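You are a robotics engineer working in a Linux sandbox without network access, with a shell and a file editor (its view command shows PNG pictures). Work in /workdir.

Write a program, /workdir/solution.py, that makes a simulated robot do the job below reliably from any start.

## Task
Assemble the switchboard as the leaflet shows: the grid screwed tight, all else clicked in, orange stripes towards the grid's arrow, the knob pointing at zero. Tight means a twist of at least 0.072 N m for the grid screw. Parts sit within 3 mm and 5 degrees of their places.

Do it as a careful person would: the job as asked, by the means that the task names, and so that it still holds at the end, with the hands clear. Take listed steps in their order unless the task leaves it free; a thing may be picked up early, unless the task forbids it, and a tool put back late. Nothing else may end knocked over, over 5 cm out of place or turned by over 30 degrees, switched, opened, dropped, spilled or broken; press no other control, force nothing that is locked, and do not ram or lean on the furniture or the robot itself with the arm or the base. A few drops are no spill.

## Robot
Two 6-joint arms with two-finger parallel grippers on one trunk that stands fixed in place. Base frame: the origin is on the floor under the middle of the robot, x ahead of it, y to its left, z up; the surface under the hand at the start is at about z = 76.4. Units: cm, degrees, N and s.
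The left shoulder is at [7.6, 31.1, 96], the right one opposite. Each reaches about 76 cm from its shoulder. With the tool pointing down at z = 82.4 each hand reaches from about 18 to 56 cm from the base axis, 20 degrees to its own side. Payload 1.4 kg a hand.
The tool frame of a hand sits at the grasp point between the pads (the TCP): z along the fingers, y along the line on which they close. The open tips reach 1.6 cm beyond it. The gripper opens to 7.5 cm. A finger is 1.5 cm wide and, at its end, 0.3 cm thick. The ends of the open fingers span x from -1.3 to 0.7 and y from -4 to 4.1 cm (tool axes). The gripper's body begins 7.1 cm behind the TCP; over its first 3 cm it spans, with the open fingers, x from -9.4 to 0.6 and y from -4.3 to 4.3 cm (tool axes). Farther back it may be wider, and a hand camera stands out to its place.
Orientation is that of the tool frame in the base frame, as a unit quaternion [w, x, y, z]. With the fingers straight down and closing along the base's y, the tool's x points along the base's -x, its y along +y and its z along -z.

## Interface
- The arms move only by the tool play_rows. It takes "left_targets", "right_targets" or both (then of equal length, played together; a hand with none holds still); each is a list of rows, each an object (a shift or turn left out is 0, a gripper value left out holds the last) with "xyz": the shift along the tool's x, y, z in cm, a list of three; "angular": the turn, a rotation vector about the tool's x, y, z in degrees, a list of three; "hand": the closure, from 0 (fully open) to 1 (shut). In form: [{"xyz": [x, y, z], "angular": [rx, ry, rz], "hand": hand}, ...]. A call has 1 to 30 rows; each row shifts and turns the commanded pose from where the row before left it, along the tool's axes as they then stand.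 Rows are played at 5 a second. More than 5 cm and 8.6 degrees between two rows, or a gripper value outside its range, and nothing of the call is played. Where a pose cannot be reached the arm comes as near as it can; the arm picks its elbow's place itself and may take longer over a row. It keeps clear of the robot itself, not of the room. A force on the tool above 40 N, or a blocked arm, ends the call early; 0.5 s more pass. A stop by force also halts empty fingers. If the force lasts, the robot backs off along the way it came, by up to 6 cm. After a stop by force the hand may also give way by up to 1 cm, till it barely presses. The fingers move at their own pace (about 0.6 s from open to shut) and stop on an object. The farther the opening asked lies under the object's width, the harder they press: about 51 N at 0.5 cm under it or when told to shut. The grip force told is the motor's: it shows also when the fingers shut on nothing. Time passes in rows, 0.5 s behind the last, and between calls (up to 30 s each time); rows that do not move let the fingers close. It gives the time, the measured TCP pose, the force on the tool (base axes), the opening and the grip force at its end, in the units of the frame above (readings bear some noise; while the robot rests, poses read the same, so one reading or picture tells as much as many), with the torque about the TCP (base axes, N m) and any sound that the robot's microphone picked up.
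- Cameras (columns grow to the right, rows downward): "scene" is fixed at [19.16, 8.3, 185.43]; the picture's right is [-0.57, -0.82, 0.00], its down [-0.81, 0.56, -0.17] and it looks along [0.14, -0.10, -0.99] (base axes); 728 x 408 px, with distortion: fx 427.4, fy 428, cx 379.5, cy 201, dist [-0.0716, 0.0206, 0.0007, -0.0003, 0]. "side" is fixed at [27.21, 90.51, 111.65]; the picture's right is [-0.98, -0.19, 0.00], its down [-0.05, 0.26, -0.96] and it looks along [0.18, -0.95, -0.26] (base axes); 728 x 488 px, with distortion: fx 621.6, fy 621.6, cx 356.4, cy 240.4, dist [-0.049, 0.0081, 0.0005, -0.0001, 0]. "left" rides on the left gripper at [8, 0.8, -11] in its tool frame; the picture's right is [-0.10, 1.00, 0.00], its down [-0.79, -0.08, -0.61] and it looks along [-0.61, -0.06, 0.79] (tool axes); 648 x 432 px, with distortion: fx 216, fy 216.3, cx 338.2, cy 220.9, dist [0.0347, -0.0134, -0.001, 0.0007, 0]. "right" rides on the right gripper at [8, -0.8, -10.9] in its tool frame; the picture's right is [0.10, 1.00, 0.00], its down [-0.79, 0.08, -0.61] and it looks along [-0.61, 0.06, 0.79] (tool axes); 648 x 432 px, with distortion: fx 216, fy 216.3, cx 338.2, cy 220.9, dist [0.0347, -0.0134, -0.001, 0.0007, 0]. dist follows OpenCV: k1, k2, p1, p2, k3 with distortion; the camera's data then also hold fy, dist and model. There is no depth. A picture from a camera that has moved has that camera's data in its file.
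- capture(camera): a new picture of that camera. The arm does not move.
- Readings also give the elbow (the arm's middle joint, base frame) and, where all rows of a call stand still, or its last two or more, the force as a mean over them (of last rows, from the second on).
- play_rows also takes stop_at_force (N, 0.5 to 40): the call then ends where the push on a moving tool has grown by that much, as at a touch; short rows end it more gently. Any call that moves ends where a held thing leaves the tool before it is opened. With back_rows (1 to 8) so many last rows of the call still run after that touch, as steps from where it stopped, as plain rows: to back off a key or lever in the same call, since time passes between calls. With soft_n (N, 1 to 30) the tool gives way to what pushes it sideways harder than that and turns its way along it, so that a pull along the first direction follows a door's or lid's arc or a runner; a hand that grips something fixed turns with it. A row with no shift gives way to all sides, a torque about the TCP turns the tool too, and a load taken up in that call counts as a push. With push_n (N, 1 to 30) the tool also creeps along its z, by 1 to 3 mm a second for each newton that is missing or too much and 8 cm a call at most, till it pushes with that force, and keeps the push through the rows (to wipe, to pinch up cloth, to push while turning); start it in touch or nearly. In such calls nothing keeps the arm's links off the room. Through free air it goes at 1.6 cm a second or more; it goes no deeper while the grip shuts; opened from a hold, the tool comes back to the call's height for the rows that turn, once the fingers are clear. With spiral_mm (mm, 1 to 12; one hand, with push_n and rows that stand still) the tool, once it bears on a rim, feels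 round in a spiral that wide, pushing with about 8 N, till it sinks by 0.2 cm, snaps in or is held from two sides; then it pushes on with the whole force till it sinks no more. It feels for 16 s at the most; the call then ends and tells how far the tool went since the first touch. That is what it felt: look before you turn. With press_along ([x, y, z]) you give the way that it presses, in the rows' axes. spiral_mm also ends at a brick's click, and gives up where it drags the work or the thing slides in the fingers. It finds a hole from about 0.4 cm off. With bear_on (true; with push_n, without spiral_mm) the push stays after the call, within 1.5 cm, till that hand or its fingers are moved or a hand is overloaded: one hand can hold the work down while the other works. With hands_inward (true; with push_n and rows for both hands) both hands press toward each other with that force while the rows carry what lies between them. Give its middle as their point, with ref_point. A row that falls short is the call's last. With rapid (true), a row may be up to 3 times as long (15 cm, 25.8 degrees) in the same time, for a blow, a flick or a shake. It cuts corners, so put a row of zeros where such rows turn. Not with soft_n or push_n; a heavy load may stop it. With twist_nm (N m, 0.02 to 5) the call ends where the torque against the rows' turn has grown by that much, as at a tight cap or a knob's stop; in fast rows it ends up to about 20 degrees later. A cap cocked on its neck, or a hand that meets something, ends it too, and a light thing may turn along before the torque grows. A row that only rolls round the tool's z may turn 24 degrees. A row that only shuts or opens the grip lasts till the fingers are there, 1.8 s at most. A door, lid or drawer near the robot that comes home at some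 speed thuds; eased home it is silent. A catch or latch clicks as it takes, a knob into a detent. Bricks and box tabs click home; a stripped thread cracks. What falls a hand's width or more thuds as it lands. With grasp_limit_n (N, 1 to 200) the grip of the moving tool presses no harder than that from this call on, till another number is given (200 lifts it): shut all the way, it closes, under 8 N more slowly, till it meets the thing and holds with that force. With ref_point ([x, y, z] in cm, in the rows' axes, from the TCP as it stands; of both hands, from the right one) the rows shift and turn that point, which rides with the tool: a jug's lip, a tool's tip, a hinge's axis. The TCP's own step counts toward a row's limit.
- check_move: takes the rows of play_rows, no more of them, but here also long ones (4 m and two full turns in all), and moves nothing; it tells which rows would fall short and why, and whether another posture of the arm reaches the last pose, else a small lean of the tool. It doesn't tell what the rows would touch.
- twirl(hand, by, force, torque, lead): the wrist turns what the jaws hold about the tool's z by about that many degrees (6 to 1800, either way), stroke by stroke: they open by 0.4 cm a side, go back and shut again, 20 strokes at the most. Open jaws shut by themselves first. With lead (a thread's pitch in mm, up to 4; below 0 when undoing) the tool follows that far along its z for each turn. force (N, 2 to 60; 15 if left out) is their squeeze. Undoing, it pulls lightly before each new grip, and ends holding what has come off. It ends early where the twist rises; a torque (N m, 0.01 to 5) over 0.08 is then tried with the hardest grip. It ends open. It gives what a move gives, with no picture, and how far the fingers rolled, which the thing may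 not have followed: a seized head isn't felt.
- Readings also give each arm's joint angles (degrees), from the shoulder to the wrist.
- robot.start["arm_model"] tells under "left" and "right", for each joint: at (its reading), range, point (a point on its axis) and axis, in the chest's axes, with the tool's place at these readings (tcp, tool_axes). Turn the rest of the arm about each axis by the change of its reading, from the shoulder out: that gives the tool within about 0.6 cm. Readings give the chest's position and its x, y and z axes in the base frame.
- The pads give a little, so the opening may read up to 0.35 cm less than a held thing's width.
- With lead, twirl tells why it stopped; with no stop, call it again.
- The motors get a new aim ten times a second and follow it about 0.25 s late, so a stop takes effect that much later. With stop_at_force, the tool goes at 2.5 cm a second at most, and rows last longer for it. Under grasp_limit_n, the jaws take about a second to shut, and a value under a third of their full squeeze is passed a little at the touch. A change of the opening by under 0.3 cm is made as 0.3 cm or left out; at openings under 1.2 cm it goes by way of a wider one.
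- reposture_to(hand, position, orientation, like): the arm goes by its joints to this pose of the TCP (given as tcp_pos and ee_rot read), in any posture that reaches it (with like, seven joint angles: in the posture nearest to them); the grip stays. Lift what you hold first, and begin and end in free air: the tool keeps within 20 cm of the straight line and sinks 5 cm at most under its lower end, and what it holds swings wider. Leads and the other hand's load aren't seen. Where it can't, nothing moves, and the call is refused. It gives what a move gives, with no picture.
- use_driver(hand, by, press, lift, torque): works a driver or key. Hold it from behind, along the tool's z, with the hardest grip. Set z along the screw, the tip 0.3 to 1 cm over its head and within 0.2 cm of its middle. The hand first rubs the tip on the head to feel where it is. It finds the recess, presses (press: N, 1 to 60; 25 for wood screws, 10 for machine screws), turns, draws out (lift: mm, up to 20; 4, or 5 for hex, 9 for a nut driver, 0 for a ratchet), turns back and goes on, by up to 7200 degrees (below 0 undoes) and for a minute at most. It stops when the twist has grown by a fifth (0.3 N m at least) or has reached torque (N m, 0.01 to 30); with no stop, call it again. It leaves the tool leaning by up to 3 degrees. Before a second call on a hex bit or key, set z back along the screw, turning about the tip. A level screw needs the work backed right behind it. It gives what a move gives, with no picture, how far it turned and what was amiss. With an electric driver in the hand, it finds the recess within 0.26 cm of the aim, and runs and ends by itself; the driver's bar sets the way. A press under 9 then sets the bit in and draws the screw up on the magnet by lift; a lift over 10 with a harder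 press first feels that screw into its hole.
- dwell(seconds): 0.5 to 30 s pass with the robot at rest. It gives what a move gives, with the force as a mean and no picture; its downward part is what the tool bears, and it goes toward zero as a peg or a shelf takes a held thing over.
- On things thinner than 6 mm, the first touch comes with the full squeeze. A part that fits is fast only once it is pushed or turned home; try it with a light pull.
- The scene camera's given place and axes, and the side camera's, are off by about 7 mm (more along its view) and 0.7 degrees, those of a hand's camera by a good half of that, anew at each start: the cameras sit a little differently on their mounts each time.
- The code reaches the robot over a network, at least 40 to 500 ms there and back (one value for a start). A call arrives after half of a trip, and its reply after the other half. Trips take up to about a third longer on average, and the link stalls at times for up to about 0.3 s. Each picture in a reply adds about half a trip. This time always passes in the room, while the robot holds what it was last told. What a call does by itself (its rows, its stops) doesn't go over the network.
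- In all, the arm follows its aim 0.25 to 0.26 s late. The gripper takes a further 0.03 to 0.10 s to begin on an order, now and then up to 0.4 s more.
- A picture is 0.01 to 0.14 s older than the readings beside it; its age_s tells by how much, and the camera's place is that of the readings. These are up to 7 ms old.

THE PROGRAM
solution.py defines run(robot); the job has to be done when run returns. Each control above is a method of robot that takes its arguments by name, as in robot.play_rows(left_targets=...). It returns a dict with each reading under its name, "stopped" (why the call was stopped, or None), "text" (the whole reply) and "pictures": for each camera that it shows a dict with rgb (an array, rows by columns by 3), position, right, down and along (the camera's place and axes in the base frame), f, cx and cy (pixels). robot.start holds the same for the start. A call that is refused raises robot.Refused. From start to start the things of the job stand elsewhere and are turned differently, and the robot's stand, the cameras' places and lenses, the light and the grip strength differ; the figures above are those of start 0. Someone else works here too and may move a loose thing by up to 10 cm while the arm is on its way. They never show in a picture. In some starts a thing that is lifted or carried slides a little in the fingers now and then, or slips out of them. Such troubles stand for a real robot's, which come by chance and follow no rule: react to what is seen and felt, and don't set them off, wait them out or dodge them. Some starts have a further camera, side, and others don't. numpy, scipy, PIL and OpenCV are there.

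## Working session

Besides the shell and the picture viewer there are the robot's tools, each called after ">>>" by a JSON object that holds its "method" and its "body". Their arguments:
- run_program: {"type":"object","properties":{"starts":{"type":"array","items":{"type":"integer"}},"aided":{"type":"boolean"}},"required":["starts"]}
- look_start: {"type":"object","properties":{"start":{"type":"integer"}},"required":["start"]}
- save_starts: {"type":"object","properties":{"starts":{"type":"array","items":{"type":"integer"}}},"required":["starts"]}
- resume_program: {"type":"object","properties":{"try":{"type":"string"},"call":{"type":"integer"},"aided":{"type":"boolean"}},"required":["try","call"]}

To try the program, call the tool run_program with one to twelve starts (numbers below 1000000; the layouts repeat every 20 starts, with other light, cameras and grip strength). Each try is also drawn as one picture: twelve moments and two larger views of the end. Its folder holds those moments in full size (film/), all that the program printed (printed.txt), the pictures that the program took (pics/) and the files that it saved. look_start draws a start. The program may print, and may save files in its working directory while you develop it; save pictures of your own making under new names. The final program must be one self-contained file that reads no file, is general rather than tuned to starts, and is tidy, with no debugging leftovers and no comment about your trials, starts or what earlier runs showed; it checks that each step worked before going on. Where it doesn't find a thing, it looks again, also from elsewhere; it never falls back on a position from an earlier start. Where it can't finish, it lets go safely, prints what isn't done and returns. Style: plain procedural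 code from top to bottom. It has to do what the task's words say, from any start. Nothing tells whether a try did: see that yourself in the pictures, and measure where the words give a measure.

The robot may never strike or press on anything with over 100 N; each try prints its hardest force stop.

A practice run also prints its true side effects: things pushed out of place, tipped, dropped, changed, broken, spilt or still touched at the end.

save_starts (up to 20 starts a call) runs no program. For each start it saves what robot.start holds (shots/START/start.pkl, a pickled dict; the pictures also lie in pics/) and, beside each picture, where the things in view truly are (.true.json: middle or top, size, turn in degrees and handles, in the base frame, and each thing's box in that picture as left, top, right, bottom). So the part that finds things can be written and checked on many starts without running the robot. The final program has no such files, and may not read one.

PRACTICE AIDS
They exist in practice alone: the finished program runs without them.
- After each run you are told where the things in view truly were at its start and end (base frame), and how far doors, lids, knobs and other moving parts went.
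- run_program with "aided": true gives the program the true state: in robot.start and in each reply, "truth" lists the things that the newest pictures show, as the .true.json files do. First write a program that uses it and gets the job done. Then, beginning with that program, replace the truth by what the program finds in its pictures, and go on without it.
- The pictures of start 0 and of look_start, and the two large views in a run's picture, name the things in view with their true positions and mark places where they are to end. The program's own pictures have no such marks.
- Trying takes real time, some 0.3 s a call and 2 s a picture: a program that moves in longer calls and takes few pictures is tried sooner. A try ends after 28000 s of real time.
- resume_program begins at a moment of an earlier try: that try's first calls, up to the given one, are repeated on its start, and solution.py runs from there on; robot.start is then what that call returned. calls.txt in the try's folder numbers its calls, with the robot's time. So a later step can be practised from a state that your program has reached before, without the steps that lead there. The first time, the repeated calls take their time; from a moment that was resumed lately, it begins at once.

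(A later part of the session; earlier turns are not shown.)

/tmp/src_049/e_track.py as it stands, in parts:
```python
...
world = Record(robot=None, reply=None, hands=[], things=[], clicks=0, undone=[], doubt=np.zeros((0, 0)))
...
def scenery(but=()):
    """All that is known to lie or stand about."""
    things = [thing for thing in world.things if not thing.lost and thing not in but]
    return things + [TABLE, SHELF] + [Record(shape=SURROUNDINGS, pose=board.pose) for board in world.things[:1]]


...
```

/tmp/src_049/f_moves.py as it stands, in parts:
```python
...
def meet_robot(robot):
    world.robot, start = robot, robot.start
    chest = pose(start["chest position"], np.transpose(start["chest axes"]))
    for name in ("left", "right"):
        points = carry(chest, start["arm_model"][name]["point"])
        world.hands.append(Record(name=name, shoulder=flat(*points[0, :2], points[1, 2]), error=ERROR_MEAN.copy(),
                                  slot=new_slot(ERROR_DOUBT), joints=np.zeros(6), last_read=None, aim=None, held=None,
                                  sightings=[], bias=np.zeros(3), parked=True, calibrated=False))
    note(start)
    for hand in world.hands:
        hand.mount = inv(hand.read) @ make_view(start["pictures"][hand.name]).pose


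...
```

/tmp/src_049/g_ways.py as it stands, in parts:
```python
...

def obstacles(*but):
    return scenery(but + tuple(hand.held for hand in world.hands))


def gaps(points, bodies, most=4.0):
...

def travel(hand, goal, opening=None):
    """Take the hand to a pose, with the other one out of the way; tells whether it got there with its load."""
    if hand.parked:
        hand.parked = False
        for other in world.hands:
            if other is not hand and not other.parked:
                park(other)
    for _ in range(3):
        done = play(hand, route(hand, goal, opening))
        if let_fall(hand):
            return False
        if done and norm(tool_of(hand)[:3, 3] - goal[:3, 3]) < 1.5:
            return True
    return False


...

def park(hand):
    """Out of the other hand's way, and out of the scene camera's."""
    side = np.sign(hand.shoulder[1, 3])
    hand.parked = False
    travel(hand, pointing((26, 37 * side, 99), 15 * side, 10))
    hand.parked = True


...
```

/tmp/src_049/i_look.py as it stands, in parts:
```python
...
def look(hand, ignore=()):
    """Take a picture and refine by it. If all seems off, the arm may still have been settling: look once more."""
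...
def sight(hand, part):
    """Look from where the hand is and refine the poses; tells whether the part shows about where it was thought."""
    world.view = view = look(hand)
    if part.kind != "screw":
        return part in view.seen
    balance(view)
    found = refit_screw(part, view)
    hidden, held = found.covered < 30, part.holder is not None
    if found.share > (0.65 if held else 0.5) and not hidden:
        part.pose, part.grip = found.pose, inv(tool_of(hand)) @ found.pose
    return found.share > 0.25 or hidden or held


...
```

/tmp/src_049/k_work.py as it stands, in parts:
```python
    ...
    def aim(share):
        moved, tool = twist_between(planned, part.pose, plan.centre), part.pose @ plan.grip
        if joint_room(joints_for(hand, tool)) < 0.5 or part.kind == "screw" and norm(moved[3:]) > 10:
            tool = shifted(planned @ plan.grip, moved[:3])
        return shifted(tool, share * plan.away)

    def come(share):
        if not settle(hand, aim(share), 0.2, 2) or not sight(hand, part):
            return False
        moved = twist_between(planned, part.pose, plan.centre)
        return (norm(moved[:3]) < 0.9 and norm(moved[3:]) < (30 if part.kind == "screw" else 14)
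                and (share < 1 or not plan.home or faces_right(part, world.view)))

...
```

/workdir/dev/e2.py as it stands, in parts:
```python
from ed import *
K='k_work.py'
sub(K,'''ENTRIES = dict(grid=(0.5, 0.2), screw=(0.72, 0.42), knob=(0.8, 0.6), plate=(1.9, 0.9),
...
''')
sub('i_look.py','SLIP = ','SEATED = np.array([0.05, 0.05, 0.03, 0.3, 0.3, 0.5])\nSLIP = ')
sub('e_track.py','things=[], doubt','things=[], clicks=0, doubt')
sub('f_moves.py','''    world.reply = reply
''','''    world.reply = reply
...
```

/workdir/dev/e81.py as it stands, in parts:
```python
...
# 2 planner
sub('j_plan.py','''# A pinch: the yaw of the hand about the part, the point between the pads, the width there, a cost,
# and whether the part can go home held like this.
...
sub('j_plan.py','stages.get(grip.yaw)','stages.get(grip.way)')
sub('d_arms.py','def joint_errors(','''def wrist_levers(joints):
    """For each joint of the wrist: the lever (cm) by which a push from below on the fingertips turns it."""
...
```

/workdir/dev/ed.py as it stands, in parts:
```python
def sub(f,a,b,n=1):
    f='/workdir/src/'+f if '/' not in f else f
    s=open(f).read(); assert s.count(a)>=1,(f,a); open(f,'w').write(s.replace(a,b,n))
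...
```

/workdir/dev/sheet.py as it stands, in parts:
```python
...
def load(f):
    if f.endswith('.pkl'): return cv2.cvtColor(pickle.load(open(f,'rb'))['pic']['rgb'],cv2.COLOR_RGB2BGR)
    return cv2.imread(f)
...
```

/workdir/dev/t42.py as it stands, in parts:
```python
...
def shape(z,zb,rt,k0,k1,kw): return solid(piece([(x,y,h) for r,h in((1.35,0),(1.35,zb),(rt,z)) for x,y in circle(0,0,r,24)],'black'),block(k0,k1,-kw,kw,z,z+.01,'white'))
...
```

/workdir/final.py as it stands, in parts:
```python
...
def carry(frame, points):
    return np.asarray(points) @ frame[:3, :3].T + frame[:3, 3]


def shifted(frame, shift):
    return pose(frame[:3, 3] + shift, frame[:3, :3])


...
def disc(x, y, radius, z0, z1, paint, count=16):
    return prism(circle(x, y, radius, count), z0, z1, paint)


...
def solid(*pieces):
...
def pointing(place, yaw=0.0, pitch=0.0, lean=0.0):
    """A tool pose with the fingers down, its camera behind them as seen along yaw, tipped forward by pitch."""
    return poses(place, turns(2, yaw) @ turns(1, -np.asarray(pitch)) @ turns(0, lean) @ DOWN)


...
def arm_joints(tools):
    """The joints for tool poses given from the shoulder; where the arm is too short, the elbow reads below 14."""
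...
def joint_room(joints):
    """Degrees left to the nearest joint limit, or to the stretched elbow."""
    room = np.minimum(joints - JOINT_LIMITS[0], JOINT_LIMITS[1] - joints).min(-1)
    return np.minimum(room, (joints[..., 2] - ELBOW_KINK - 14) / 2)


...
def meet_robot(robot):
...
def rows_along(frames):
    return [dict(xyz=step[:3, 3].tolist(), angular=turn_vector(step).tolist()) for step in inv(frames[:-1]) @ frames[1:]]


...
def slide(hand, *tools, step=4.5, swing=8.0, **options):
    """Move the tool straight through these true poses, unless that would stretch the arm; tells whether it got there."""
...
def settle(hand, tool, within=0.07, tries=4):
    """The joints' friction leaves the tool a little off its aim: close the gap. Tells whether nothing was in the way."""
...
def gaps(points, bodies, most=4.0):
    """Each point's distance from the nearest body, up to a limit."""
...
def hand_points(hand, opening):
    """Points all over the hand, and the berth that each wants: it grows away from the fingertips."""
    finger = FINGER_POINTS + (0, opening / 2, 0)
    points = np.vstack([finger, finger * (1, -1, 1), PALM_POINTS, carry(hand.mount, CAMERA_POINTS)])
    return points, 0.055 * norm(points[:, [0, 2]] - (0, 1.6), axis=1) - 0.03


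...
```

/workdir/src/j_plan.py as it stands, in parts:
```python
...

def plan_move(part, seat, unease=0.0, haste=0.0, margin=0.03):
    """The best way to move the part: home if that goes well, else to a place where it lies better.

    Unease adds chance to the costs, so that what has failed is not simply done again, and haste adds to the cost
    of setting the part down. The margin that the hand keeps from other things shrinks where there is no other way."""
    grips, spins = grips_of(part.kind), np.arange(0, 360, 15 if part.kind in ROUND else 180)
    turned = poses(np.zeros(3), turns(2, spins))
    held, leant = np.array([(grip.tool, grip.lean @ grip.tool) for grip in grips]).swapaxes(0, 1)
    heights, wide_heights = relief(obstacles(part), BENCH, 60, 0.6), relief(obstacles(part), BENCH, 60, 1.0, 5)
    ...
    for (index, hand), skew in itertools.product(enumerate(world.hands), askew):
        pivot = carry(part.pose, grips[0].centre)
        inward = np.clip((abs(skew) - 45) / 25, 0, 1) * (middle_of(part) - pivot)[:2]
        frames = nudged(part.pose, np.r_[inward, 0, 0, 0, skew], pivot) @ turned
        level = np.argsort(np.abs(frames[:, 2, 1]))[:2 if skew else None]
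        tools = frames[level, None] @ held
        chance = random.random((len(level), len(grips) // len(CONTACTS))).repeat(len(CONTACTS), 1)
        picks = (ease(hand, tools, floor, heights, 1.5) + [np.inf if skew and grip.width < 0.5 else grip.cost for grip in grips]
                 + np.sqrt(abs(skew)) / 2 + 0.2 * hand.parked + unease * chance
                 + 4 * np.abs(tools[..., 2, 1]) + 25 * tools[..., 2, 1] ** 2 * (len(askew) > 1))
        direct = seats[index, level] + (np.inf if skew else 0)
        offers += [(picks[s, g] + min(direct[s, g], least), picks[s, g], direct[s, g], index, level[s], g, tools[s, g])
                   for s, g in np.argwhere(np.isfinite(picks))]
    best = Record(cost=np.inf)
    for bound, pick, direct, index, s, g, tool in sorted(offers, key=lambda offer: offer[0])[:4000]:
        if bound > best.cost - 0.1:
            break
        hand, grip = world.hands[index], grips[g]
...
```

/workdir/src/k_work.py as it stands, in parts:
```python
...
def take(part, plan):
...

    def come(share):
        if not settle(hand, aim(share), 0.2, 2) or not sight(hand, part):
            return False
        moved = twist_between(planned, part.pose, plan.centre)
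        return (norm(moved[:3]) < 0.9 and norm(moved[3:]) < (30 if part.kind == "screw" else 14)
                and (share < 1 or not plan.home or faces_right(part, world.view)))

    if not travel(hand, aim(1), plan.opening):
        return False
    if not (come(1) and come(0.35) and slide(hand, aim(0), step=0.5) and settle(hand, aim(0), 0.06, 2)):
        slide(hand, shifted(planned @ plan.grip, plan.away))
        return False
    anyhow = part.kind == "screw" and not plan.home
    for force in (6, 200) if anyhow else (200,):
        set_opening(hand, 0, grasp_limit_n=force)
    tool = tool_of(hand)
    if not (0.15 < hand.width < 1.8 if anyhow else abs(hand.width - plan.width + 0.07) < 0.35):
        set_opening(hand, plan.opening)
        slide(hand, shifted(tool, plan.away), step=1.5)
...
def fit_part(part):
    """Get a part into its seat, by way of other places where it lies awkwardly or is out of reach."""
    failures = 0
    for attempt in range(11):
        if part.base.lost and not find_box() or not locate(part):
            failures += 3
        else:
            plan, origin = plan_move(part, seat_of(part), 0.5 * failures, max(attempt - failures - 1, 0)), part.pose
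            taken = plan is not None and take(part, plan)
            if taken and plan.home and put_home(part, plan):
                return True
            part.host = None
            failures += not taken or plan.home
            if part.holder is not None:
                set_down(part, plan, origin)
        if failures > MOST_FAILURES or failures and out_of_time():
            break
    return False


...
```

```bash
cd /workdir; cat dev/live.py | head -150; cat dev/env.py
```

```text
# development harness: runs src/*.py with logging, saved pictures and saved states
import os,sys,time,pickle,functools,traceback,glob,copyreg
os.environ.setdefault('OPENBLAS_NUM_THREADS','1')
import env
from env import *
np.set_printoptions(suppress=True,linewidth=200,precision=2)
env.Thing.__module__='env'
L=Record(depth=0,calls=0,pics=0,truth=[],t=0,cpu=time.process_time(),last='')
def out(*a): print(f"{L.t:5.0f} c{L.calls:<4d}"+'  '*L.depth,*a)
class TimeUp(BaseException): pass
L.until=time.time()+3600*float(os.environ.get('HOURS',2.5))
class Spy:
    def __init__(s,r): s.r=r; s.start=r.start; s.Refused=r.Refused
    def __getattr__(s,k):
        f=getattr(s.r,k)
        def g(**kw):
            if time.time()>L.until: raise TimeUp()
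            try: o=f(**kw)
            except s.Refused as e: out('REFUSED',str(e)[:200]); raise
            L.calls+=1; L.t=o.get('time',L.t)
            if 'truth' in o: L.truth=o['truth']
            if k=='capture': L.pics+=1; L.pic=o['pictures'][kw['camera']]
            extra=[l for l in o['text'].split('\n') if l and l!='heard: snap' and 'torque grew' not in l and not l.startswith(('time:','left_','right_','chest','left joints','right joints','stops so far'))]
            if extra and k!='capture': out('said:',' | '.join(extra).replace('; the commanded pose is now the measured one','')[:230])
            return o
        return g
def nm(t): return t.kind if hasattr(t,'kind') else str(t)
def where(t): return f"{t.kind}{middle_of(t).round(1).tolist()} yaw {yaw_of(t.pose):.0f} tilt {angle_between(t.pose[:3,2],UP):.0f}"+(' LOST' if t.lost else '')
def truth_of(t):
    B=[b for b in truth_bodies(L.truth) if b.kind=='box']; T=[x for x in L.truth if NAMES.get(x['name'])==t.kind]
    if not B or not T or world.things[1].lost: return ''
    M=world.things[1].pose@inv(B[0].pose); c=min(T,key=lambda x:norm(carry(M,x['centre'])-middle_of(t)))
    return f" TRUE d{carry(M,c['centre'])-middle_of(t)} yaw {wrap(c['yaw']+90+yaw_of(M)):.0f} tilt {c['tilt']}"
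def audit():
    B=[x for x in L.truth if x['name']=='surface box'] or [x for x in L.truth if x['name']=='module grid']
    if not B: return out('AUDIT no box')
    G=flat(*B[0]['centre'][:2],0,B[0]['yaw']+90); r=[]; want=dict(grid=81.1,screw=80.5,rocker=81.2,indicator=81.05,fuse=81.1,socket=80.9,regulator=81.4,knob=83.15,plate=81.8)
    for t in world.things:
        T=[x for x in L.truth if NAMES.get(x['name'])==t.kind]
        if t.kind not in want: continue
        if not T: r.append(t.kind[:3]+'?'); continue
        s=(t.base.seat@t.seat if t.kind=='knob' else t.seat)[:2,3]*(t.kind!='grid'); c=min(T,key=lambda x:norm(carry(inv(G),x['centre'])[:2]-s))
        d=carry(inv(G),c['centre'])-np.r_[s,want[t.kind]]; y=0 if t.kind=='screw' else wrap(c['yaw']-B[0]['yaw'],180 if t.kind in('fuse','indicator') else 360)
        if t.kind=='screw' and norm(d)>10: r.append('scr?')
        elif norm(d)>.17 or abs(y)>2 or c['tilt']>1: r.append(f"{t.kind} {d} yaw {y} tilt {c['tilt']}")
    out('AUDIT',*r)
def save(name):
    d={k:v for k,v in world.__dict__.items() if k not in('robot','reply','view')}
    pickle.dump(dict(world=d,calls=L.calls,pics=L.pics),open(name+'.state','wb')); out('== state',name)
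def wrapf(name,before=None,after=None,nest=True):
    f=getattr(env,name)
    def g(*a,**k):
        if before: before(*a,**k)
        L.depth+=nest
        try: r=f(*a,**k)
        finally: L.depth-=nest
        if after: after(r,*a,**k)
        return r
    setattr(env,name,g)
def dump_view(v):
    ok,jpg=cv2.imencode('.png',np.asarray(L.pic['rgb'])[...,::-1])
    pickle.dump(dict(png=jpg,pic={k:x for k,x in L.pic.items() if k!='rgb'},pose=v.pose,hand=v.hand.name,tool=tool_of(v.hand),width=v.hand.width,joints=[h.joints for h in world.hands],
        things=[(t.kind,t.pose,t.lost) for t in world.things],before=L.before,shares=[(t.kind,t.holder is not None,*x) for t,x in v.shares.items()],truth=L.truth),open(f'p{L.pics:03d}.pk','wb'))
def b_look(v,ignore=()):
    L.before=pickle.dumps(dict(world={k:x for k,x in world.__dict__.items() if k not in('robot','reply','view','things')},things=[{k:x for k,x in t.__dict__.items() if k in('kind','pose','slot','grip','lost')}|dict(host=t.host and world.things.index(t.host),holder=t.holder and t.holder.name) for t in world.things],ignore=[world.things.index(t) for t in ignore]))
def a_look(r,v,ignore=()):
    dump_view(v)
    out(f'. p{L.pics}',v.hand.name[0],' '.join(f'{t.kind[:3]}:{n}/{s:.1f}' for t,(n,s) in v.shares.items() if t.holder or (n>=30 and s<.45)),*(['MISSED',*map(nm,v.missed)] if v.missed else []),'ALL OFF'*int(v.all_off))
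def a_afresh(r,v,g):
    d=twist_between(L.was,g[0].pose,g[0].shape.middle)
    if norm(d[:3])>.15 or norm(d[3:])>1.5: out('afresh',g[0].kind,d,'%d/%.2f'%overall(r.values()))
def a_plan(p,part,*a):
    if p is None: return out('plan NONE')
    out('plan',p.hand.name,'HOME' if p.home else 'stage',f'cost {p.cost:.1f} tilt {angle_between((part.pose@p.grip)[:3,2],-UP):.0f} hold {angle_between(p.hold[:3,2],-UP):.0f} w{p.width:.1f} open {p.opening:.1f} pad',carry(p.hold,p.centre)[[0,2]],'lean %.0f'%angle_between(p.spin[:3,2],UP),'away',p.away,*([] if p.home else ['rest',p.rest[:3,3],round(angle_between(p.rest[:3,2],UP))]))
def hook():
    wrapf('refine',before=b_look,after=a_look,nest=False); wrapf('fit_afresh',before=lambda v,g:setattr(L,'was',g[0].pose),after=a_afresh,nest=False)
    wrapf('calibrate_camera',after=lambda r,h:out('calibrate',h.name,r),nest=False)
    wrapf('get_ready',after=lambda r:(out('ready',r,where(world.things[0]),where(world.things[1]),*[f'{h.error[:6]} {h.error[6:12]}' for h in world.hands]),save('ready')))
    wrapf('seek',before=lambda t,near=None:out('seek',*map(nm,t)),after=lambda r,t,near=None:(out('seek ->',r),[out('  ',where(x),truth_of(x)) for x in t]))
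    wrapf('inspect',after=lambda r,t:out('inspect',r,where(t),truth_of(t)))
    wrapf('plan_move',after=a_plan)
    wrapf('take',before=lambda t,p:setattr(L,'planned',t.pose),after=lambda r,t,p:out('take',r,'w',p.hand.width,'g',world.reply[p.hand.name+'_grip_force'],*(['slip',twist_between(p.hold,t.grip,p.centre),truth_of(t)] if t.holder else ['moved',twist_between(L.planned,t.pose,p.centre),truth_of(t)])))
    wrapf('slide',after=lambda r,h,*a,**k:r or 'twist_nm' in k or out('slide FAILED',h.name,'room %.0f'%joint_room(joints_for(h,a[-1])),'F',h.force.round()),nest=False)
    wrapf('settle',after=lambda r,h,*a,**k:r or out('settle FAILED','F',h.force.round()),nest=False)
    wrapf('sight',after=lambda r,h,t:r or out('sight FAILED',t.kind,world.view.shares.get(t)),nest=False)
    wrapf('set_down',after=lambda r,t,*a:out('set_down',where(t)))
    wrapf('line_up',after=lambda r,t,p:out('line_up',r,'off',twist_between(seat_of(t)@p.spin,t.pose),truth_of(t)))
    def b_any(h,*a): L.tool=tool_of(h); L.lev=env.wrist_levers(h.joints)[3:].round(); L.c0=L.calls; L.k0=world.clicks
    def moved(h): d=twist_between(L.tool,tool_of(h),(0,0,1.3)); return 'lev %s drift %.2f bend %.1f F %.0f'%(L.lev,norm(d[:2]),norm(d[3:]),h.force[2])+(' h %.2f'%env.height_over_seat(h.held,Record(hand=h)) if h.held else ' dz %.2f'%d[2])
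    wrapf('press',before=b_any,after=lambda r,h,f,*a,**k:(h.held or not 0.5<h.width<1.1) and out('press',f,moved(h)),nest=False)
    wrapf('bear_down',before=b_any,after=lambda r,h,c:out('bear','CLICK' if world.clicks>L.k0 else 'no','calls',L.calls-L.c0,moved(h)),nest=False)
    def screw_truth(tag):
        B=[x for x in L.truth if x['name']=='surface box']; T=[x for x in L.truth if x['name']=='grid screw']; s=L.__dict__.get('screw')
        if not B or not T or s is None: return
        G=flat(*B[0]['centre'][:2],0,B[0]['yaw']+90); w=np.r_[s.seat[:2,3],80.5]; c=min(T,key=lambda x:norm(carry(inv(G),x['centre'])-w)); out('ST',tag,carry(inv(G),c['centre'])-w,c['tilt']); s.bad=c['tilt']>8
    wrapf('lower_in',after=lambda r,s,p:s.kind=='screw' and (setattr(L,'screw',s),screw_truth('pressed')),nest=False)
    wrapf('let_go',after=lambda r,h,o:(screw_truth('risen'),setattr(L,'screw',None)),nest=False)
    wrapf('put_home',after=lambda r,t,p:out('put_home',r,'off',twist_between(seat_of(t),t.pose),truth_of(t)))
    wrapf('refit_screw',after=lambda r,s,*a:out('refit %.2f cov %.0f'%(r.share,r.covered),twist_between(s.pose,r.pose,(0,0,1.4))),nest=False)
    wrapf('fit_part',before=lambda t:(save('%02d%s'%(L.calls,t.kind)),out('FIT',t.kind)),after=lambda r,t:out('FIT',t.kind,'->',r,'cpu %.0f'%time.process_time()))
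    wrapf('tighten',before=lambda t:(save('%02dtighten'%L.calls),out('TIGHTEN')),after=lambda r,t:out('TIGHTEN ->',r,where(world.things[1]),truth_of(t)))
    wrapf('turn_stroke',after=lambda r,s,h,*a:(r is not False or a[3] is not env.RUNNING) and out('turned',a[3],r,'total %.0f'%s.turned,*[(x['centre'][2],x['yaw']) for x in L.truth if x['name'] in('surface box','grid screw')]),nest=False)
    wrapf('off_seat',after=lambda r,t:out('off_seat %.2f %.1f'%r,truth_of(t)))
    wrapf('click_in',after=lambda r,t,h:out('click_in',r,truth_of(t)))
    old=env.exact_support; L.es=[]
    def es(*a): r=old(*a); L.es.append(r[0]); return r
    env.exact_support=es
    wrapf('faces_right',before=lambda *a:L.es.clear(),after=lambda r,t,v:t.kind in VARIANTS and (not r or L.es[0]-max(L.es[1:])<150) and out('faces',r,'%.0f vs %.0f'%(L.es[0],max(L.es[1:]))),nest=False)
    wrapf('assemble',after=lambda r:(out('RESULT',r),hasattr(world.things[2],'seat') and audit()),nest=False)
    wrapf('best_stroke',after=lambda r,p:out('stroke',*([r[1].name,*np.round(r[2:])] if r else ['NONE'])))
    wrapf('feel_tip',after=lambda r,t,p:out('felt',truth_of(t)))
    wrapf('set_opening',after=lambda r,h,o,**k:screw_truth('opened'),nest=False)
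    wrapf('stand_up',after=lambda r,s,p:(out('stood',p.hand.width,'tilt %.1f'%angle_between(s.pose[:3,2],UP)),screw_truth('stood')),nest=False)
    wrapf('travel',after=lambda r,h,*a:r or out('travel FAILED',h.name),nest=False)
env.MOST_FAILURES=5
def start(robot,state=None):
    sys.stdout=open('log.txt','w',buffering=1); hook(); spy=Spy(robot); L.truth=robot.start.get('truth',[])
    if state:
        d=pickle.load(open(state,'rb')); world.__dict__.update(d['world']); world.robot=spy; L.calls,L.pics=d['calls'],d['pics']
        for t in world.things: t.shape=SHAPES[t.kind]; t.duds=[]; t.favour=np.zeros(3)
        for h in world.hands: h.aim=None
        if not hasattr(world.hands[0],'sightings'):
            for h in world.hands: h.sightings=[]
            for f in sorted(glob.glob(os.path.dirname(state)+'/p*.pk'))[:L.pics]:
                p=pickle.load(open(f,'rb')); k=int(p['hand']=='right'); h=pickle.loads(p['before'])['world']['hands'][k]; world.hands[k].sightings.append((h.read,h.read@h.mounts[-1]))
            for h in world.hands:
                m,h.bias=reckoned_mount(h); h.error[17:20]*=0; h.last_read=None
                h.mount=m@inv(mean_pose(h.mounts))@h.mount if 0 else h.mount
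        note(robot.start if 'left_tcp_pos' in robot.start else spy.dwell(seconds=.5))
    return spy
def guarded(f,*a):
    try: f(*a)
    except TimeUp: out('TIME UP'); audit()
    except Exception: traceback.print_exc(file=sys.stdout); sys.__stdout__.write('CRASH\n')
    out('END cpu %.0f pics %d'%(time.process_time(),L.pics))
def keep_going():
    f,t=env.fit_part,env.tighten
    def safe(g,p):
        try: g(p)
        except Exception:
            traceback.print_exc(file=sys.stdout); sys.__stdout__.write('CRASH\n')
            for h in world.hands:
                if h.held: env.let_go(h,3)
        return True
    env.fit_part=lambda p: safe(f,p) and (p.kind!='grid' or p.host is not None); env.tighten=lambda s: s.host is None or safe(t,s)
def full(robot,tight=True):
    spy=start(robot)
    if not tight: env.tighten=lambda s:True
    keep_going(); guarded(env.run,spy)
def rest(robot,state):
import os
os.environ.setdefault('OPENBLAS_NUM_THREADS','1')
import glob as _g
for _f in sorted(_g.glob('/workdir/src/*.py')): exec(compile(open(_f).read(),_f,'exec'))
import pickle, json, time, sys, glob
def quat(q): return Rotation.from_quat([q[1],q[2],q[3],q[0]]).as_matrix()
def draw(view,bodies,others=(),s=2,fit=True,gamma=0.75):
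    im=(255*(np.clip(view.rgb[...,::-1],0,255)/255)**gamma).astype('u1'); im=cv2.resize(im,None,fx=s,fy=s,interpolation=cv2.INTER_CUBIC)
    m=edge_points(view,list(bodies),list(others),2.5)
    if len(m.body):
        l,sp,ac=place_marks(view,list(bodies),m)
        st,pk,ex=edge_responses(view,sp,ac,m.step,2)
        ok=((np.abs(ex)<0.9)&pk&(st>0.35)).any(1)
        for p,o in zip(sp,ok):
            cv2.circle(im,tuple(int(v) for v in ((p+0.5)*s-0.5)*16),int(10 if s<4 else 16),(0,255,0) if o else (255,0,255),-1,cv2.LINE_AA,4)
    return im
def tile(ims,cols,out='/workdir/v/t.png'):
    H=max(i.shape[0] for i in ims);W=max(i.shape[1] for i in ims)
    ims=[np.pad(i,((0,H-i.shape[0]),(0,W-i.shape[1]),(0,0))) for i in ims]
    while len(ims)%cols: ims.append(np.zeros_like(ims[0]))
    cv2.imwrite(out,np.vstack([np.hstack(ims[i:i+cols]) for i in range(0,len(ims),cols)]))
def label(im,t):
    im=np.ascontiguousarray(im); cv2.putText(im,t,(4,16),0,0.5,(0,0,0),3,cv2.LINE_AA); cv2.putText(im,t,(4,16),0,0.5,(0,255,255),1,cv2.LINE_AA); return im
NAMES={'surface box':'box','module grid':'grid','grid screw':'screw','rocker switch module':'rocker','red indicator module':'indicator','black fuse module':'fuse','three-pin module':'socket','fan regulator module':'regulator','regulator knob':'knob','face plate':'plate','switchboard kit board':'board'}
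def truth_bodies(truth):
    out=[]
    for t in truth:
        k=NAMES.get(t['name'])
        if not k: continue
        sh=SHAPES[k]; c=np.array(t['centre'],float)
        if k=='board': out.append(Record(kind=k,shape=sh,pose=flat(c[0],c[1],BOARD_Z,t['yaw']+90),tilt=0)); continue
        R=turn((0,0,t['yaw']+90))
        if t['tilt']>5: R=R@turn((t['tilt'],0,0))
        out.append(Record(kind=k,shape=sh,pose=pose(c-R@sh.middle,R),tilt=t['tilt']))
    return out
def start_truth(s):
    th={}
    for f in glob.glob(f'/workdir/shots/{s%20}/pics/*.true.json')+glob.glob(f'/workdir/shots/{s%20+20}/pics/*.true.json'):
        for t in json.load(open(f))['things']: 
            if not any(o['name']==t['name'] and norm(np.subtract(o.get('centre',0),t.get('centre',0)))<.6 for o in th.values()): th[len(th)]=t
    T=list(th.values()); names=[t['name'] for t in T]
    if 'switchboard kit board' not in names:
        b=T[names.index('surface box')]; a=np.radians(b['yaw']+90); T.append(dict(name='switchboard kit board',centre=[b['centre'][0]+5.5*np.cos(a),b['centre'][1]+5.5*np.sin(a),77.2],yaw=b['yaw'],tilt=0))
    return T
def load_pk(f):
    d=pickle.load(open(f,'rb')); d['pic']['rgb']=cv2.imdecode(d['png'],1)[...,::-1]; v=make_view(d['pic']); v.pose=d['pose']; v.d=d
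    v.bodies=[Record(kind=k,shape=SHAPES[k],pose=p) for k,p,l in d['things'] if not l]; return v
def world_from(v):
    world.things.clear(); world.doubt=np.zeros((0,0))
    for k,p,l in v.d['things']: add_thing(k,p,np.ones(6)*.1).lost=l
    t=v.d['tool']; v.robot=[Record(shape=PALM,pose=t)]+[Record(shape=f,pose=t@flat(0,sd*v.d['width']/2,0)) for f,sd in zip(FINGERS,(1,-1))]
```

```bash
cd /workdir; cat > dev/probe_body.py <<'E'
from live import *
def probe(robot):
    meet_robot(robot); rng=np.random.default_rng(0); res=[]
    hand=world.hands[1]
    base=pointing((32,-31,92),0,0)
    slide(hand,base); settle(hand,base)
    now=hand.read; t0=time.time(); n=0
    while n<900:
        r,a=rng.uniform(8,24),rng.uniform(-60,80)
        p=(7.6+r*np.cos(np.radians(a)),-31.1+r*np.sin(np.radians(a)),rng.uniform(78,98))
        T=pointing(p,a+rng.uniform(-115,115),rng.uniform(-35,55),rng.uniform(-20,20))
        j=arm_joints(inv(hand.shoulder)@T)
        if joint_room(j)<2: continue
        pts=carry(T,hand_points(hand,7.5)[0])
        if gaps(pts,[SHELF,TABLE]).min()<0: continue
        mid=shifted(T,np.r_[12*np.cos(np.radians(a)),12*np.sin(np.radians(a)),2])
        rows=rows_along(np.array([now,mid,T]))
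        o=robot.check_move(right_targets=rows); n+=1
        if n<4: print(o['text'])
        res.append((T,j,o['text']))
    pickle.dump((res,hand.shoulder,hand.mount),open('/workdir/dev/probe_body.pk','wb')); print(time.time()-t0)
E
cat > solution.py <<'E'
import sys; sys.path.insert(0,'/workdir/dev')
from probe_body import *
def run(robot): probe(robot)
E
```

```text
(no output)
```

>>> {"method": "run_program", "body": {"starts": [58], "aided": true}}

```text
start 58: the program ran to its end; ended at 394 s after 903 calls; force stops 0; side effects: none; picture: runs/050_start58/film.png
truly, at the start (base frame, cm): surface box middle [34.5, -8.0, 79.1], turned -90.0 degrees; module grid middle [48.0, 16.5, 78.8], turned -90.0 degrees; grid screw middle [53.5, -12.8, 78.1], turned -90.0 degrees; grid screw middle [53.5, -17.2, 78.1], turned -90.0 degrees; rocker switch module middle [33.0, 7.0, 79.0], turned -90.0 degrees; rocker switch module middle [33.0, 12.8, 79.0], turned -90.0 degrees; rocker switch module middle [33.0, 18.6, 79.0], turned -90.0 degrees; rocker switch module middle [33.0, 24.4, 79.0], turned -90.0 degrees; red indicator module middle [24.5, -43.3, 78.5], turned -179.0 degrees; black fuse module middle [33.5, -29.7, 78.5], turned -90.0 degrees; three-pin module middle [21.3, -32.3, 78.3], turned 174.0 degrees; fan regulator module middle [28.9, -24.1, 79.1], turned 0.0 degrees; regulator knob middle [34.4, -22.3, 78.1], turned 78.0 degrees; face plate middle [48.5, -33.5, 78.7], turned -90.0 degrees; switchboard kit board middle [40.0, -8.0, 77.2], turned -90.0 degrees; cross screwdriver middle [47.5, -8.0, 78.8], turned -90.0 degrees
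truly, at the end (base frame, cm): surface box middle [34.5, -8.0, 79.1], turned -90.0 degrees; module grid middle [48.0, 16.5, 78.8], turned -90.0 degrees; grid screw middle [53.5, -12.8, 78.1], turned -90.0 degrees; grid screw middle [53.5, -17.2, 78.1], turned -90.0 degrees; rocker switch module middle [33.0, 7.0, 79.0], turned -90.0 degrees; rocker switch module middle [33.0, 12.8, 79.0], turned -90.0 degrees; rocker switch module middle [33.0, 18.6, 79.0], turned -90.0 degrees; rocker switch module middle [33.0, 24.4, 79.0], turned -90.0 degrees; red indicator module middle [24.5, -43.3, 78.5], turned -179.0 degrees; black fuse module middle [33.5, -29.7, 78.5], turned -90.0 degrees; three-pin module middle [21.3, -32.3, 78.3], turned 174.0 degrees; fan regulator module middle [28.9, -24.1, 79.1], turned 0.0 degrees; regulator knob middle [34.4, -22.3, 78.1], turned 78.0 degrees; face plate middle [48.5, -33.5, 78.7], turned -90.0 degrees; switchboard kit board middle [40.0, -8.0, 77.2], turned -90.0 degrees; cross screwdriver middle [47.5, -8.0, 78.8], turned -90.0 degrees
every row is in reach
every row is in reach
every row is in reach
526.5838804244995
```

```bash
cd /workdir/dev; cat > t110.py <<'E'
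from env import *
import re,collections
res,sh,mount=pickle.load(open('probe_body.pk','rb'))
print(collections.Counter(re.sub(r'[0-9.]+','N',t)[:150] for _,_,t in res).most_common(8))
hand=Record(mount=mount)
bad=np.array(['body' in t and 'row 2' in t for _,_,t in res]); print(bad.sum(), sh[:3,3])
T=np.array([r[0] for r in res]); J=np.array([r[1] for r in res])
short=np.array([float(re.findall(r'short by ([0-9.]+) cm',t)[-1]) if b else 0 for (_,_,t),b in zip(res,bad)])
for i in np.flatnonzero(bad)[:8]: print(res[i][2])
# features: distance of hand points from the shoulder's axis below z
def feat(pts,ztop):
    P=np.einsum('nij,kj->nki',T[:,:3,:3],pts)+T[:,None,:3,3]
    r=norm(P[...,:2]-sh[:2,3],axis=-1); up=np.maximum(P[...,2]-ztop,0)
    return np.hypot(r,up).min(1)
cam=carry(mount,CAMERA_POINTS)
for name,pts in (('cam',cam),('palm',PALM_POINTS),('all',hand_points(hand,7.5)[0])):
  for zt in (90,94,96,98,100,104,110):
    f=feat(pts,zt); best=min((((f<th)!=bad).sum(),th) for th in np.arange(0,15,.25))
    print(name,zt,best,'max bad',f[bad].max().round(1),'n good below',(f[~bad]<f[bad].max()).sum())
E
python3 t110.py
```

```text
[('every row is in reach', 607), ("right hand would fall short: row N (row N: the arm would meet the robot's body; short by N cm and N degrees; no clear posture reaches the last pose fr", 116), ('right hand would fall short: row N, N (row N: the arm would meet the other arm; short by N cm and N degrees; another posture of the arm reaches the la', 69), ('right hand would fall short: row N, N (row N: joint N at its end (N is at the shoulder); short by N cm and N degrees; another posture of the arm reach', 36), ('right hand would fall short: row N (row N: joint N at its end (N is at the shoulder); short by N cm and N degrees; another posture of the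 arm reaches ', 35), ('right hand would fall short: row N (row N: the arm would meet the other arm; short by N cm and N degrees; another posture of the arm reaches the last ', 18), ('right hand would fall short: row N, N (row N: the arm would meet the other arm; short by N cm and N degrees; no clear posture reaches the last pose fr', 16), ("right hand would fall short: row N, N (row N: the arm would meet the robot's body; short by N cm and N degrees; no clear posture reaches the last pose", 2)]
116 [  6.   -30.01  96.  ]
right hand would fall short: row 2 (row 2: the arm would meet the robot's body; short by 2.2 cm and 0.0 degrees; no clear posture reaches the last pose from here)
right hand would fall short: row 2 (row 2: the arm would meet the robot's body; short by 10.6 cm and 0.0 degrees; no clear posture reaches the last pose from here; it does with the tool turned by [-15.0, 22.0, 14.0] degrees about the base axes)
right hand would fall short: row 2 (row 2: the arm would meet the robot's body; short by 1.8 cm and 0.0 degrees; no clear posture reaches the last pose from here; it does with the tool turned by [4.0, 15.0, -1.0] degrees about the base axes)
right hand would fall short: row 2 (row 2: the arm would meet the robot's body; short by 4.2 cm and 0.0 degrees; no clear posture reaches the last pose from here; it does with the tool turned by [-14.0, 3.0, -6.0] degrees about the base axes)
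right hand would fall short: row 2 (row 2: the arm would meet the robot's body; short by 2.0 cm and 0.0 degrees; no clear posture reaches the last pose from here; it does with the tool turned by [-11.0, 10.0, 0.0] degrees about the base axes)
right hand would fall short: row 2 (row 2: the arm would meet the robot's body; short by 0.8 cm and 0.0 degrees; no clear posture reaches the last pose from here; it does with the tool turned by [-15.0, 0.0, 0.0] degrees about the base axes)
right hand would fall short: row 2 (row 2: the arm would meet the robot's body; short by 4.1 cm and 0.0 degrees; no clear posture reaches the last pose from here)
right hand would fall short: row 2 (row 2: the arm would meet the robot's body; short by 9.6 cm and 0.0 degrees; no clear posture reaches the last pose from here; it does with the tool turned by [-6.0, 25.0, -16.0] degrees about the base axes)
cam 90 (np.int64(81), np.float64(7.5)) max bad 22.4 n good below 574
cam 94 (np.int64(63), np.float64(5.75)) max bad 19.8 n good below 535
cam 96 (np.int64(61), np.float64(5.0)) max bad 18.9 n good below 521
cam 98 (np.int64(65), np.float64(4.5)) max bad 18.1 n good below 508
cam 100 (np.int64(69), np.float64(4.5)) max bad 17.6 n good below 497
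cam 104 (np.int64(79), np.float64(3.75)) max bad 17.1 n good below 488
cam 110 (np.int64(84), np.float64(3.75)) max bad 17.1 n good below 492
palm 90 (np.int64(82), np.float64(10.25)) max bad 18.0 n good below 447
palm 94 (np.int64(69), np.float64(8.25)) max bad 15.7 n good below 369
palm 96 (np.int64(60), np.float64(7.75)) max bad 14.7 n good below 328
palm 98 (np.int64(57), np.float64(7.0)) max bad 13.9 n good below 294
palm 100 (np.int64(57), np.float64(6.75)) max bad 13.7 n good below 302
palm 104 (np.int64(62), np.float64(6.75)) max bad 13.6 n good below 304
palm 110 (np.int64(61), np.float64(6.25)) max bad 13.6 n good below 312
all 90 (np.int64(58), np.float64(7.5)) max bad 11.1 n good below 195
all 94 (np.int64(31), np.float64(6.25)) max bad 9.2 n good below 158
all 96 (np.int64(28), np.float64(6.0)) max bad 7.8 n good below 111
all 98 (np.int64(31), np.float64(5.75)) max bad 6.1 n good below 44
all 100 (np.int64(38), np.float64(5.0)) max bad 6.1 n good below 62
all 104 (np.int64(57), np.float64(3.75)) max bad 6.1 n good below 88
all 110 (np.int64(63), np.float64(3.75)) max bad 6.1 n good below 92
```

```bash
cd /workdir/dev; cat >> t110.py <<'E'
print('----')
good=np.array([t=='every row is in reach' for _,_,t in res])
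pts,berth=hand_points(hand,7.5)
P=np.einsum('nij,kj->nki',T[:,:3,:3],pts)+T[:,None,:3,3]-sh[:3,3]
out=[]
for xf,yh,zt in itertools.product(np.arange(2,8.1,.5),np.arange(2,8.1,.5),np.arange(-4,10.1,1)):
    g=(np.maximum(np.maximum(P[...,0]-xf,np.abs(P[...,1])-yh),P[...,2]-zt)-berth).min(1)
    out.append(((g[bad]>0.03).sum(),(g[good]<0.03).sum(),xf,yh,zt))
for k in range(6): print(min((o for o in out if o[0]<=k),key=lambda o:o[1]))
out=[]
for R,zt in itertools.product(np.arange(2,9.1,.25),np.arange(-4,10.1,1)):
    g=(np.maximum(norm(P[...,:2],axis=-1)-R,P[...,2]-zt)-berth).min(1)
    out.append(((g[bad]>0.03).sum(),(g[good]<0.03).sum(),R,zt))
for k in range(6): print(min((o for o in out if o[0]<=k),key=lambda o:o[1]))
E
python3 t110.py | sed -n '/----/,$p'; cd ..; ./fn solid block piece circle relief | head -70; grep -n "^LINK\|^PALM\|^SURROUND" -A2 src/*.py
```

```text
----
(np.int64(0), np.int64(85), np.float64(5.5), np.float64(4.0), np.float64(7.0))
(np.int64(1), np.int64(74), np.float64(5.5), np.float64(4.0), np.float64(6.0))
(np.int64(2), np.int64(66), np.float64(5.0), np.float64(4.0), np.float64(7.0))
(np.int64(3), np.int64(54), np.float64(5.0), np.float64(4.0), np.float64(6.0))
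(np.int64(4), np.int64(53), np.float64(5.5), np.float64(4.0), np.float64(4.0))
(np.int64(5), np.int64(44), np.float64(4.5), np.float64(4.0), np.float64(6.0))
(np.int64(0), np.int64(69), np.float64(5.75), np.float64(7.0))
(np.int64(1), np.int64(56), np.float64(5.75), np.float64(6.0))
(np.int64(1), np.int64(56), np.float64(5.75), np.float64(6.0))
(np.int64(3), np.int64(40), np.float64(5.75), np.float64(4.0))
(np.int64(3), np.int64(40), np.float64(5.75), np.float64(4.0))
(np.int64(3), np.int64(40), np.float64(5.75), np.float64(4.0))
def solid(*pieces):
    corners = np.vstack([p.corners for p in pieces])
    low, high = corners.min(0), corners.max(0)
    counts = [len(p.planes) for p in pieces]
    return Record(pieces=pieces, corners=corners, low=low, high=high, middle=(low + high) / 2,
                  radius=norm(high - low) / 2, planes=np.vstack([p.planes for p in pieces]).astype(np.float32),
                  first=np.cumsum([0] + counts[:-1]), owner=np.repeat(np.arange(len(pieces)), counts),
                  paints=np.array([p.paint for p in pieces]), edges=np.vstack([p.edges for p in pieces]),
                  beside=np.vstack([p.beside for p in pieces]))

def block(x0, x1, y0, y1, z0, z1, paint):
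    return prism(list(itertools.product((x0, x1), (y0, y1))), z0, z1, paint)

def piece(points, paint):
    """The convex hull of the points: its corners, face planes, edges and the faces beside each edge."""
    points = np.asarray(points, float)
    hull = ConvexHull(points)
    planes, face = np.unique(hull.equations.round(5) + 0.0, axis=0, return_inverse=True)
    edges, beside = [], []
    for a, neighbours in enumerate(hull.neighbors):
        for k, b in enumerate(neighbours):
            if a < b and face[a] != face[b]:
                start, end = points[np.delete(hull.simplices[a], k)]
                stops = np.linspace(start, end, 2 + int(norm(end - start) / 3))
                edges += list(zip(stops[:-1], stops[1:]))
                beside += [planes[[face[a], face[b]], :3]] * (len(stops) - 1)
    return Record(corners=points[hull.vertices], planes=planes, edges=np.array(edges), beside=np.array(beside),
                  paint=PAINT[paint])

def circle(x, y, radius, count=16):
    angles = np.arange(count) * 2 * np.pi / count
    radius = radius * (1 + (np.pi / count) ** 2 / 3)
    return np.c_[x + radius * np.cos(angles), y + radius * np.sin(angles)]

def relief(bodies, centre, radius, cell, spread=1):
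    """A function that tells how high the bodies reach at places round the centre, within so many cells."""
    steps, eye = np.arange(-radius, radius, cell), np.r_[centre[:2], 5000.0]
    depth = cast(bodies, eye, lattice(steps, steps, [TABLE_Z - eye[2]]))[0]
    heights = cv2.dilate((eye[2] + (TABLE_Z - eye[2]) * depth).reshape(len(steps), -1), np.ones((spread, spread)))

    def height_at(places):
        index = np.clip(np.rint((places[..., :2] - centre[:2] + radius) / cell).astype(int), 0, len(steps) - 1)
        return heights[index[..., 0], index[..., 1]]

    return height_at

src/b_models.py:85:SURROUNDINGS = solid(piece([(x, y, z) for x, z in ((19.45, -0.9), (32, 26), (45, -0.9)) for y in (-21.2, 21.2)], "paper"),
src/b_models.py-86-                     piece([(x, y, z) for x, z in ((21.5, -0.9), (34, 26), (45, -0.9)) for y in (-25, 25)], "other"),
src/b_models.py-87-                     block(-200, -27.6, -200, 200, -2, -0.7, "other"), block(32, 200, -200, 200, -2, -0.7, "other"),
--
src/b_models.py:105:PALM = solid(block(-9.6, 1.0, -5.0, 5.0, -9.5, -6.0, "black"), disc(-4.4, 0, 3.1, -20, -9.5, "black"))
src/b_models.py:106:LINK = solid(disc(0, 0, 6.0, -5, 30, "other", 8))
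--
src/g_ways.py:17:PALM_POINTS = np.vstack([lattice(np.linspace(-9.6, 1, 7), np.linspace(-5, 5, 7), [-6.2]),
src/g_ways.py-18-                         lattice((-9.6, -4.3, 1), (-5, 0, 5), [-10]), lattice((-8, -1), (-3.5, 3.5), (-14, -19))])
src/g_ways.py-19-CAMERA_POINTS = lattice((-1.6, 0, 1.6), (-1.6, 0, 1.6), (0.2, -3.2))
```

View /workdir/start0/pics/000_side.png

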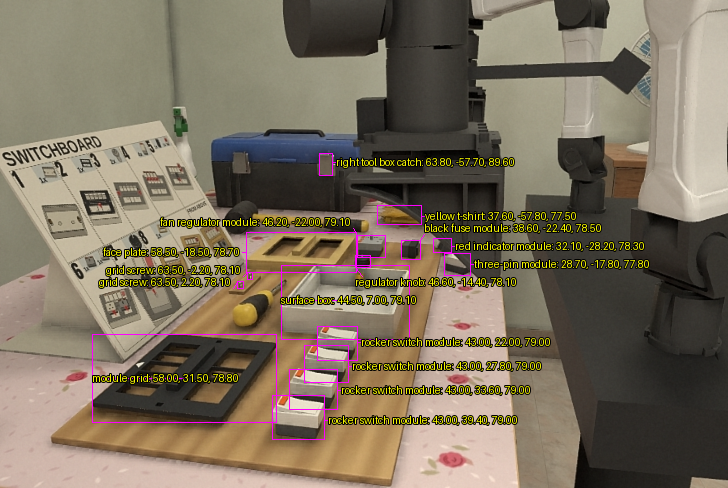

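```bash
cd /workdir/dev; cat > /tmp/e1.py <<'E'
from ed import *
sub('g_ways.py','''def obstacles(*but):
    return scenery(but + tuple(hand.held for hand in world.hands))
''','''def obstacles(*but):
    feet = [Record(shape=ARM_FOOT, pose=hand.shoulder) for hand in world.hands]
    return scenery(but + tuple(hand.held for hand in world.hands)) + feet
''')
sub('b_models.py','''LINK = solid(''','''ARM_FOOT = solid(disc(0, 0, 5.9, -9, 7, "other"))
LINK = solid(''')
sub('g_ways.py','''def travel(hand, goal, opening=None):
    """Take the hand to a pose, with the other one out of the way; tells whether it got there with its load."""
    if hand.parked:
        hand.parked = False
        for other in world.hands:
            if other is not hand and not other.parked:
                park(other)
    for _ in range(3):
''','''def across(hand, places):
    """How far the places lie over on the other hand's side."""
    return -np.sign(hand.shoulder[1, 3]) * places[..., 1]


def travel(hand, goal, opening=None):
    """Take the hand to a pose, with the other one out of the way; tells whether it got there with its load."""
    other, wide = world.hands[hand is world.hands[0]], across(hand, goal[:3, 3]) > 18
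    if not other.parked or wide and not other.wide:
        park(other, wide)
    hand.parked = False
    return follow_route(hand, goal, opening)


def follow_route(hand, goal, opening=None):
    for _ in range(3):
''')
sub('g_ways.py','''def park(hand):
    """Out of the other hand's way, and out of the scene camera's."""
    side = np.sign(hand.shoulder[1, 3])
    hand.parked = False
    travel(hand, pointing((26, 37 * side, 99), 15 * side, 10))
    hand.parked = True
''','''def park(hand, wide=False):
    """Out of the scene camera's way and the other hand's; swung wide if that is to work on this side."""
    side = np.sign(hand.shoulder[1, 3])
    follow_route(hand, pointing((13, 53 * side, 100), 70 * side, 10) if wide else pointing((26, 37 * side, 99), 15 * side, 10))
    hand.parked, hand.wide = True, wide
''')
sub('d_arms.py' if 'parked=True, calibrated' in open('/workdir/src/d_arms.py').read() else 'f_moves.py','parked=True, calibrated=False))','parked=True, wide=False, calibrated=False))')
sub('i_look.py','''    """Look from where the hand is and refine the poses; tells whether the part shows about where it was thought."""
    world.view = view = look(hand)
    if part.kind != "screw":
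        return part in view.seen
''','''    """Look from where the hand is and refine the poses; tells whether the part shows about where it was thought,
    or is hidden there."""
    world.view = view = look(hand)
    if part.kind != "screw":
        return part in view.seen or part in view.shares and view.shares[part][0] < 8
''')
sub('j_plan.py','''def plan_move(part, seat, unease=0.0, haste=0.0, margin=0.03):''','''def misgivings(hand, part, tools):
    """A cost for tool poses that lie far over on the other side, or are like those from which the part was missed."""
    alike = np.zeros(tools.shape[:-2])
    for tool in (tool for other, tool in part.misses if other is hand):
        cosine = (np.einsum("...ij,ij->...", tools[..., :3, :3], tool[:3, :3]) - 1) / 2
        alike += (cosine > 0.88) & (norm(tools[..., :3, 3] - tool[:3, 3], axis=-1) < 4)
    return 0.5 * alike ** 2 + 0.15 * np.maximum(across(hand, tools[..., :3, 3]) - 27, 0)


def plan_move(part, seat, unease=0.0, haste=0.0, margin=0.03):''')
sub('j_plan.py','''0.2 * hand.parked + unease * chance
''','''0.2 * hand.parked + unease * chance + misgivings(hand, part, tools)
''')
sub('k_work.py','''    if not travel(hand, aim(1), plan.opening):
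        return False
    if not (come(1)''','''    if not travel(hand, aim(1), plan.opening):
        part.misses += [(hand, aim(0))] * 2
        return False
    if not (come(1)''')
sub('k_work.py','''    failures = 0
    for attempt in range(11):''','''    failures, part.misses = 0, []
    for attempt in range(11):''')
sub('k_work.py','''            part.host = None
            failures += not taken or plan.home
''','''            if plan is not None and not taken:
                part.misses.append((plan.hand, origin @ plan.grip))
            part.host = None
            failures += not taken or plan.home
''')
E
PYTHONPATH=. python3 /tmp/e1.py; grep -n "def add_thing" -A8 ../src/e_track.py; sed -n '/^def rest/,$p' live.py; grep -n "\.parked" ../src/*.py; ../fn fit_things | head -40
```

```text
23:def add_thing(kind, frame, doubts):
24-    thing = Thing(kind=kind, shape=SHAPES[kind], pose=frame, slot=new_slot(doubts), holder=None, grip=None,
25-                  host=None, lost=False, duds=[])
26-    world.things.append(thing)
27-    return thing
28-
29-
30-def root_host(thing):
31-    return thing if thing.host is None else root_host(thing.host)
def rest(robot,state):
    """resume from a '<call><kind>.state' and do all that is left"""
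    spy=start(robot,state); keep_going()
    def go():
        S=things_of('screw'); order=[things_of('grid')[0],*S,*sorted(things_of('rocker'),key=lambda p:-p.seat[1,3]),*[things_of(k)[0] for k in('fuse','indicator','socket','regulator','knob','plate')]]
        for p in order:
            if p.host is None: env.fit_part(p)
            if p is S[1] and 'rocker' not in state and ('screw' in state or 'grid' in state or 'tighten' in state): [env.tighten(s) for s in S]
        for h in world.hands: env.park(h)
        env.look_at(middle_of(world.things[1]),24); audit()
    guarded(go)
def peek(s):
    V=[]
    for _ in range(2): V.append(env.look_at(env.mouth_of(s),15,V))
    out('PEEK',L.pics,getattr(s,'bad',None))
def some(robot,kinds):
    """only one part of each of these kinds (a kind may repeat)"""
    spy=start(robot); keep_going(); f=env.fit_part; kinds=list(kinds); env.tighten=lambda s:True
    def g(p):
        if p.kind not in kinds: return True
        kinds.remove(p.kind); return f(p)
    env.fit_part=g; guarded(env.run,spy)
START=int(os.getcwd().split('start')[-1]) if 'start' in os.getcwd() else None
../src/g_ways.py:117:    if not other.parked or wide and not other.wide:
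../src/g_ways.py:119:    hand.parked = False
../src/g_ways.py:147:    hand.parked, hand.wide = True, wide
../src/i_look.py:137:        cost += 0.8 * hand.parked + norm(point - hand.shoulder[:3, 3]) / 12 + 5 * (hand.held is not None)
../src/j_plan.py:223:                 + np.sqrt(abs(skew)) / 2 + 0.2 * hand.parked + unease * chance + misgivings(hand, part, tools)
../src/k_work.py:378:        offers += [(5 * (b - a) - 1.5 * abs(pitch - 7) - 10 * hand.parked - norm(place - hand.shoulder[:3, 3]), hand, pitch,
../src/l_run.py:46:        if not hand.parked:
def fit_things(view, bodies):
    """Update the filter from the bodies' edges in a hand's picture.

    Returns for each body how many edge points should show, and which share of them was found."""
    memory, root = remember(), root_of(world.doubt)
    others, state, spread = hand_bodies(view.hand) + scenery(bodies), np.zeros(len(root)), None
    shown = np.zeros(len(bodies), int)
    for stage in range(5):
        view.pose = tool_of(view.hand) @ mount_of(view.hand)
        others[:3] = hand_bodies(view.hand)
        if stage < 2 and spread is not None and spread < 4:
            continue
        if stage < 4:
            marks = edge_points(view, bodies, others, 9 if stage < 2 else 5)
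        if len(marks.body) < 5:
            restore(memory)
            return shown, shown * 0.0
        if spread is None:
            spread = 2.5 * np.percentile(norm(measure_marks(view, bodies, marks, 1)[3] @ root, axis=1), 75)
        reach = int(np.clip(spread if stage == 0 else spread / 3, 5, 36)) if stage < 2 else (4, 2, 2)[stage - 2]
        strength, peak, exact, slopes = measure_marks(view, bodies, marks, reach)
        if stage < 2 and spread >= 4:
            narrow = (1, 0.4)[stage]
            state = state + narrow * best_draw(strength, peak, narrow * slopes @ root)
        elif stage >= 2:
            state, normal, found = best_move(strength, peak, exact, slopes @ root, state, (1.5, 0.8, 0.5)[stage - 2])
        restore(memory, root @ state)
    world.doubt = root @ np.linalg.solve(normal, root.T)
    view.pose = tool_of(view.hand) @ mount_of(view.hand)
    return fair_shares(marks, found, len(bodies))
```

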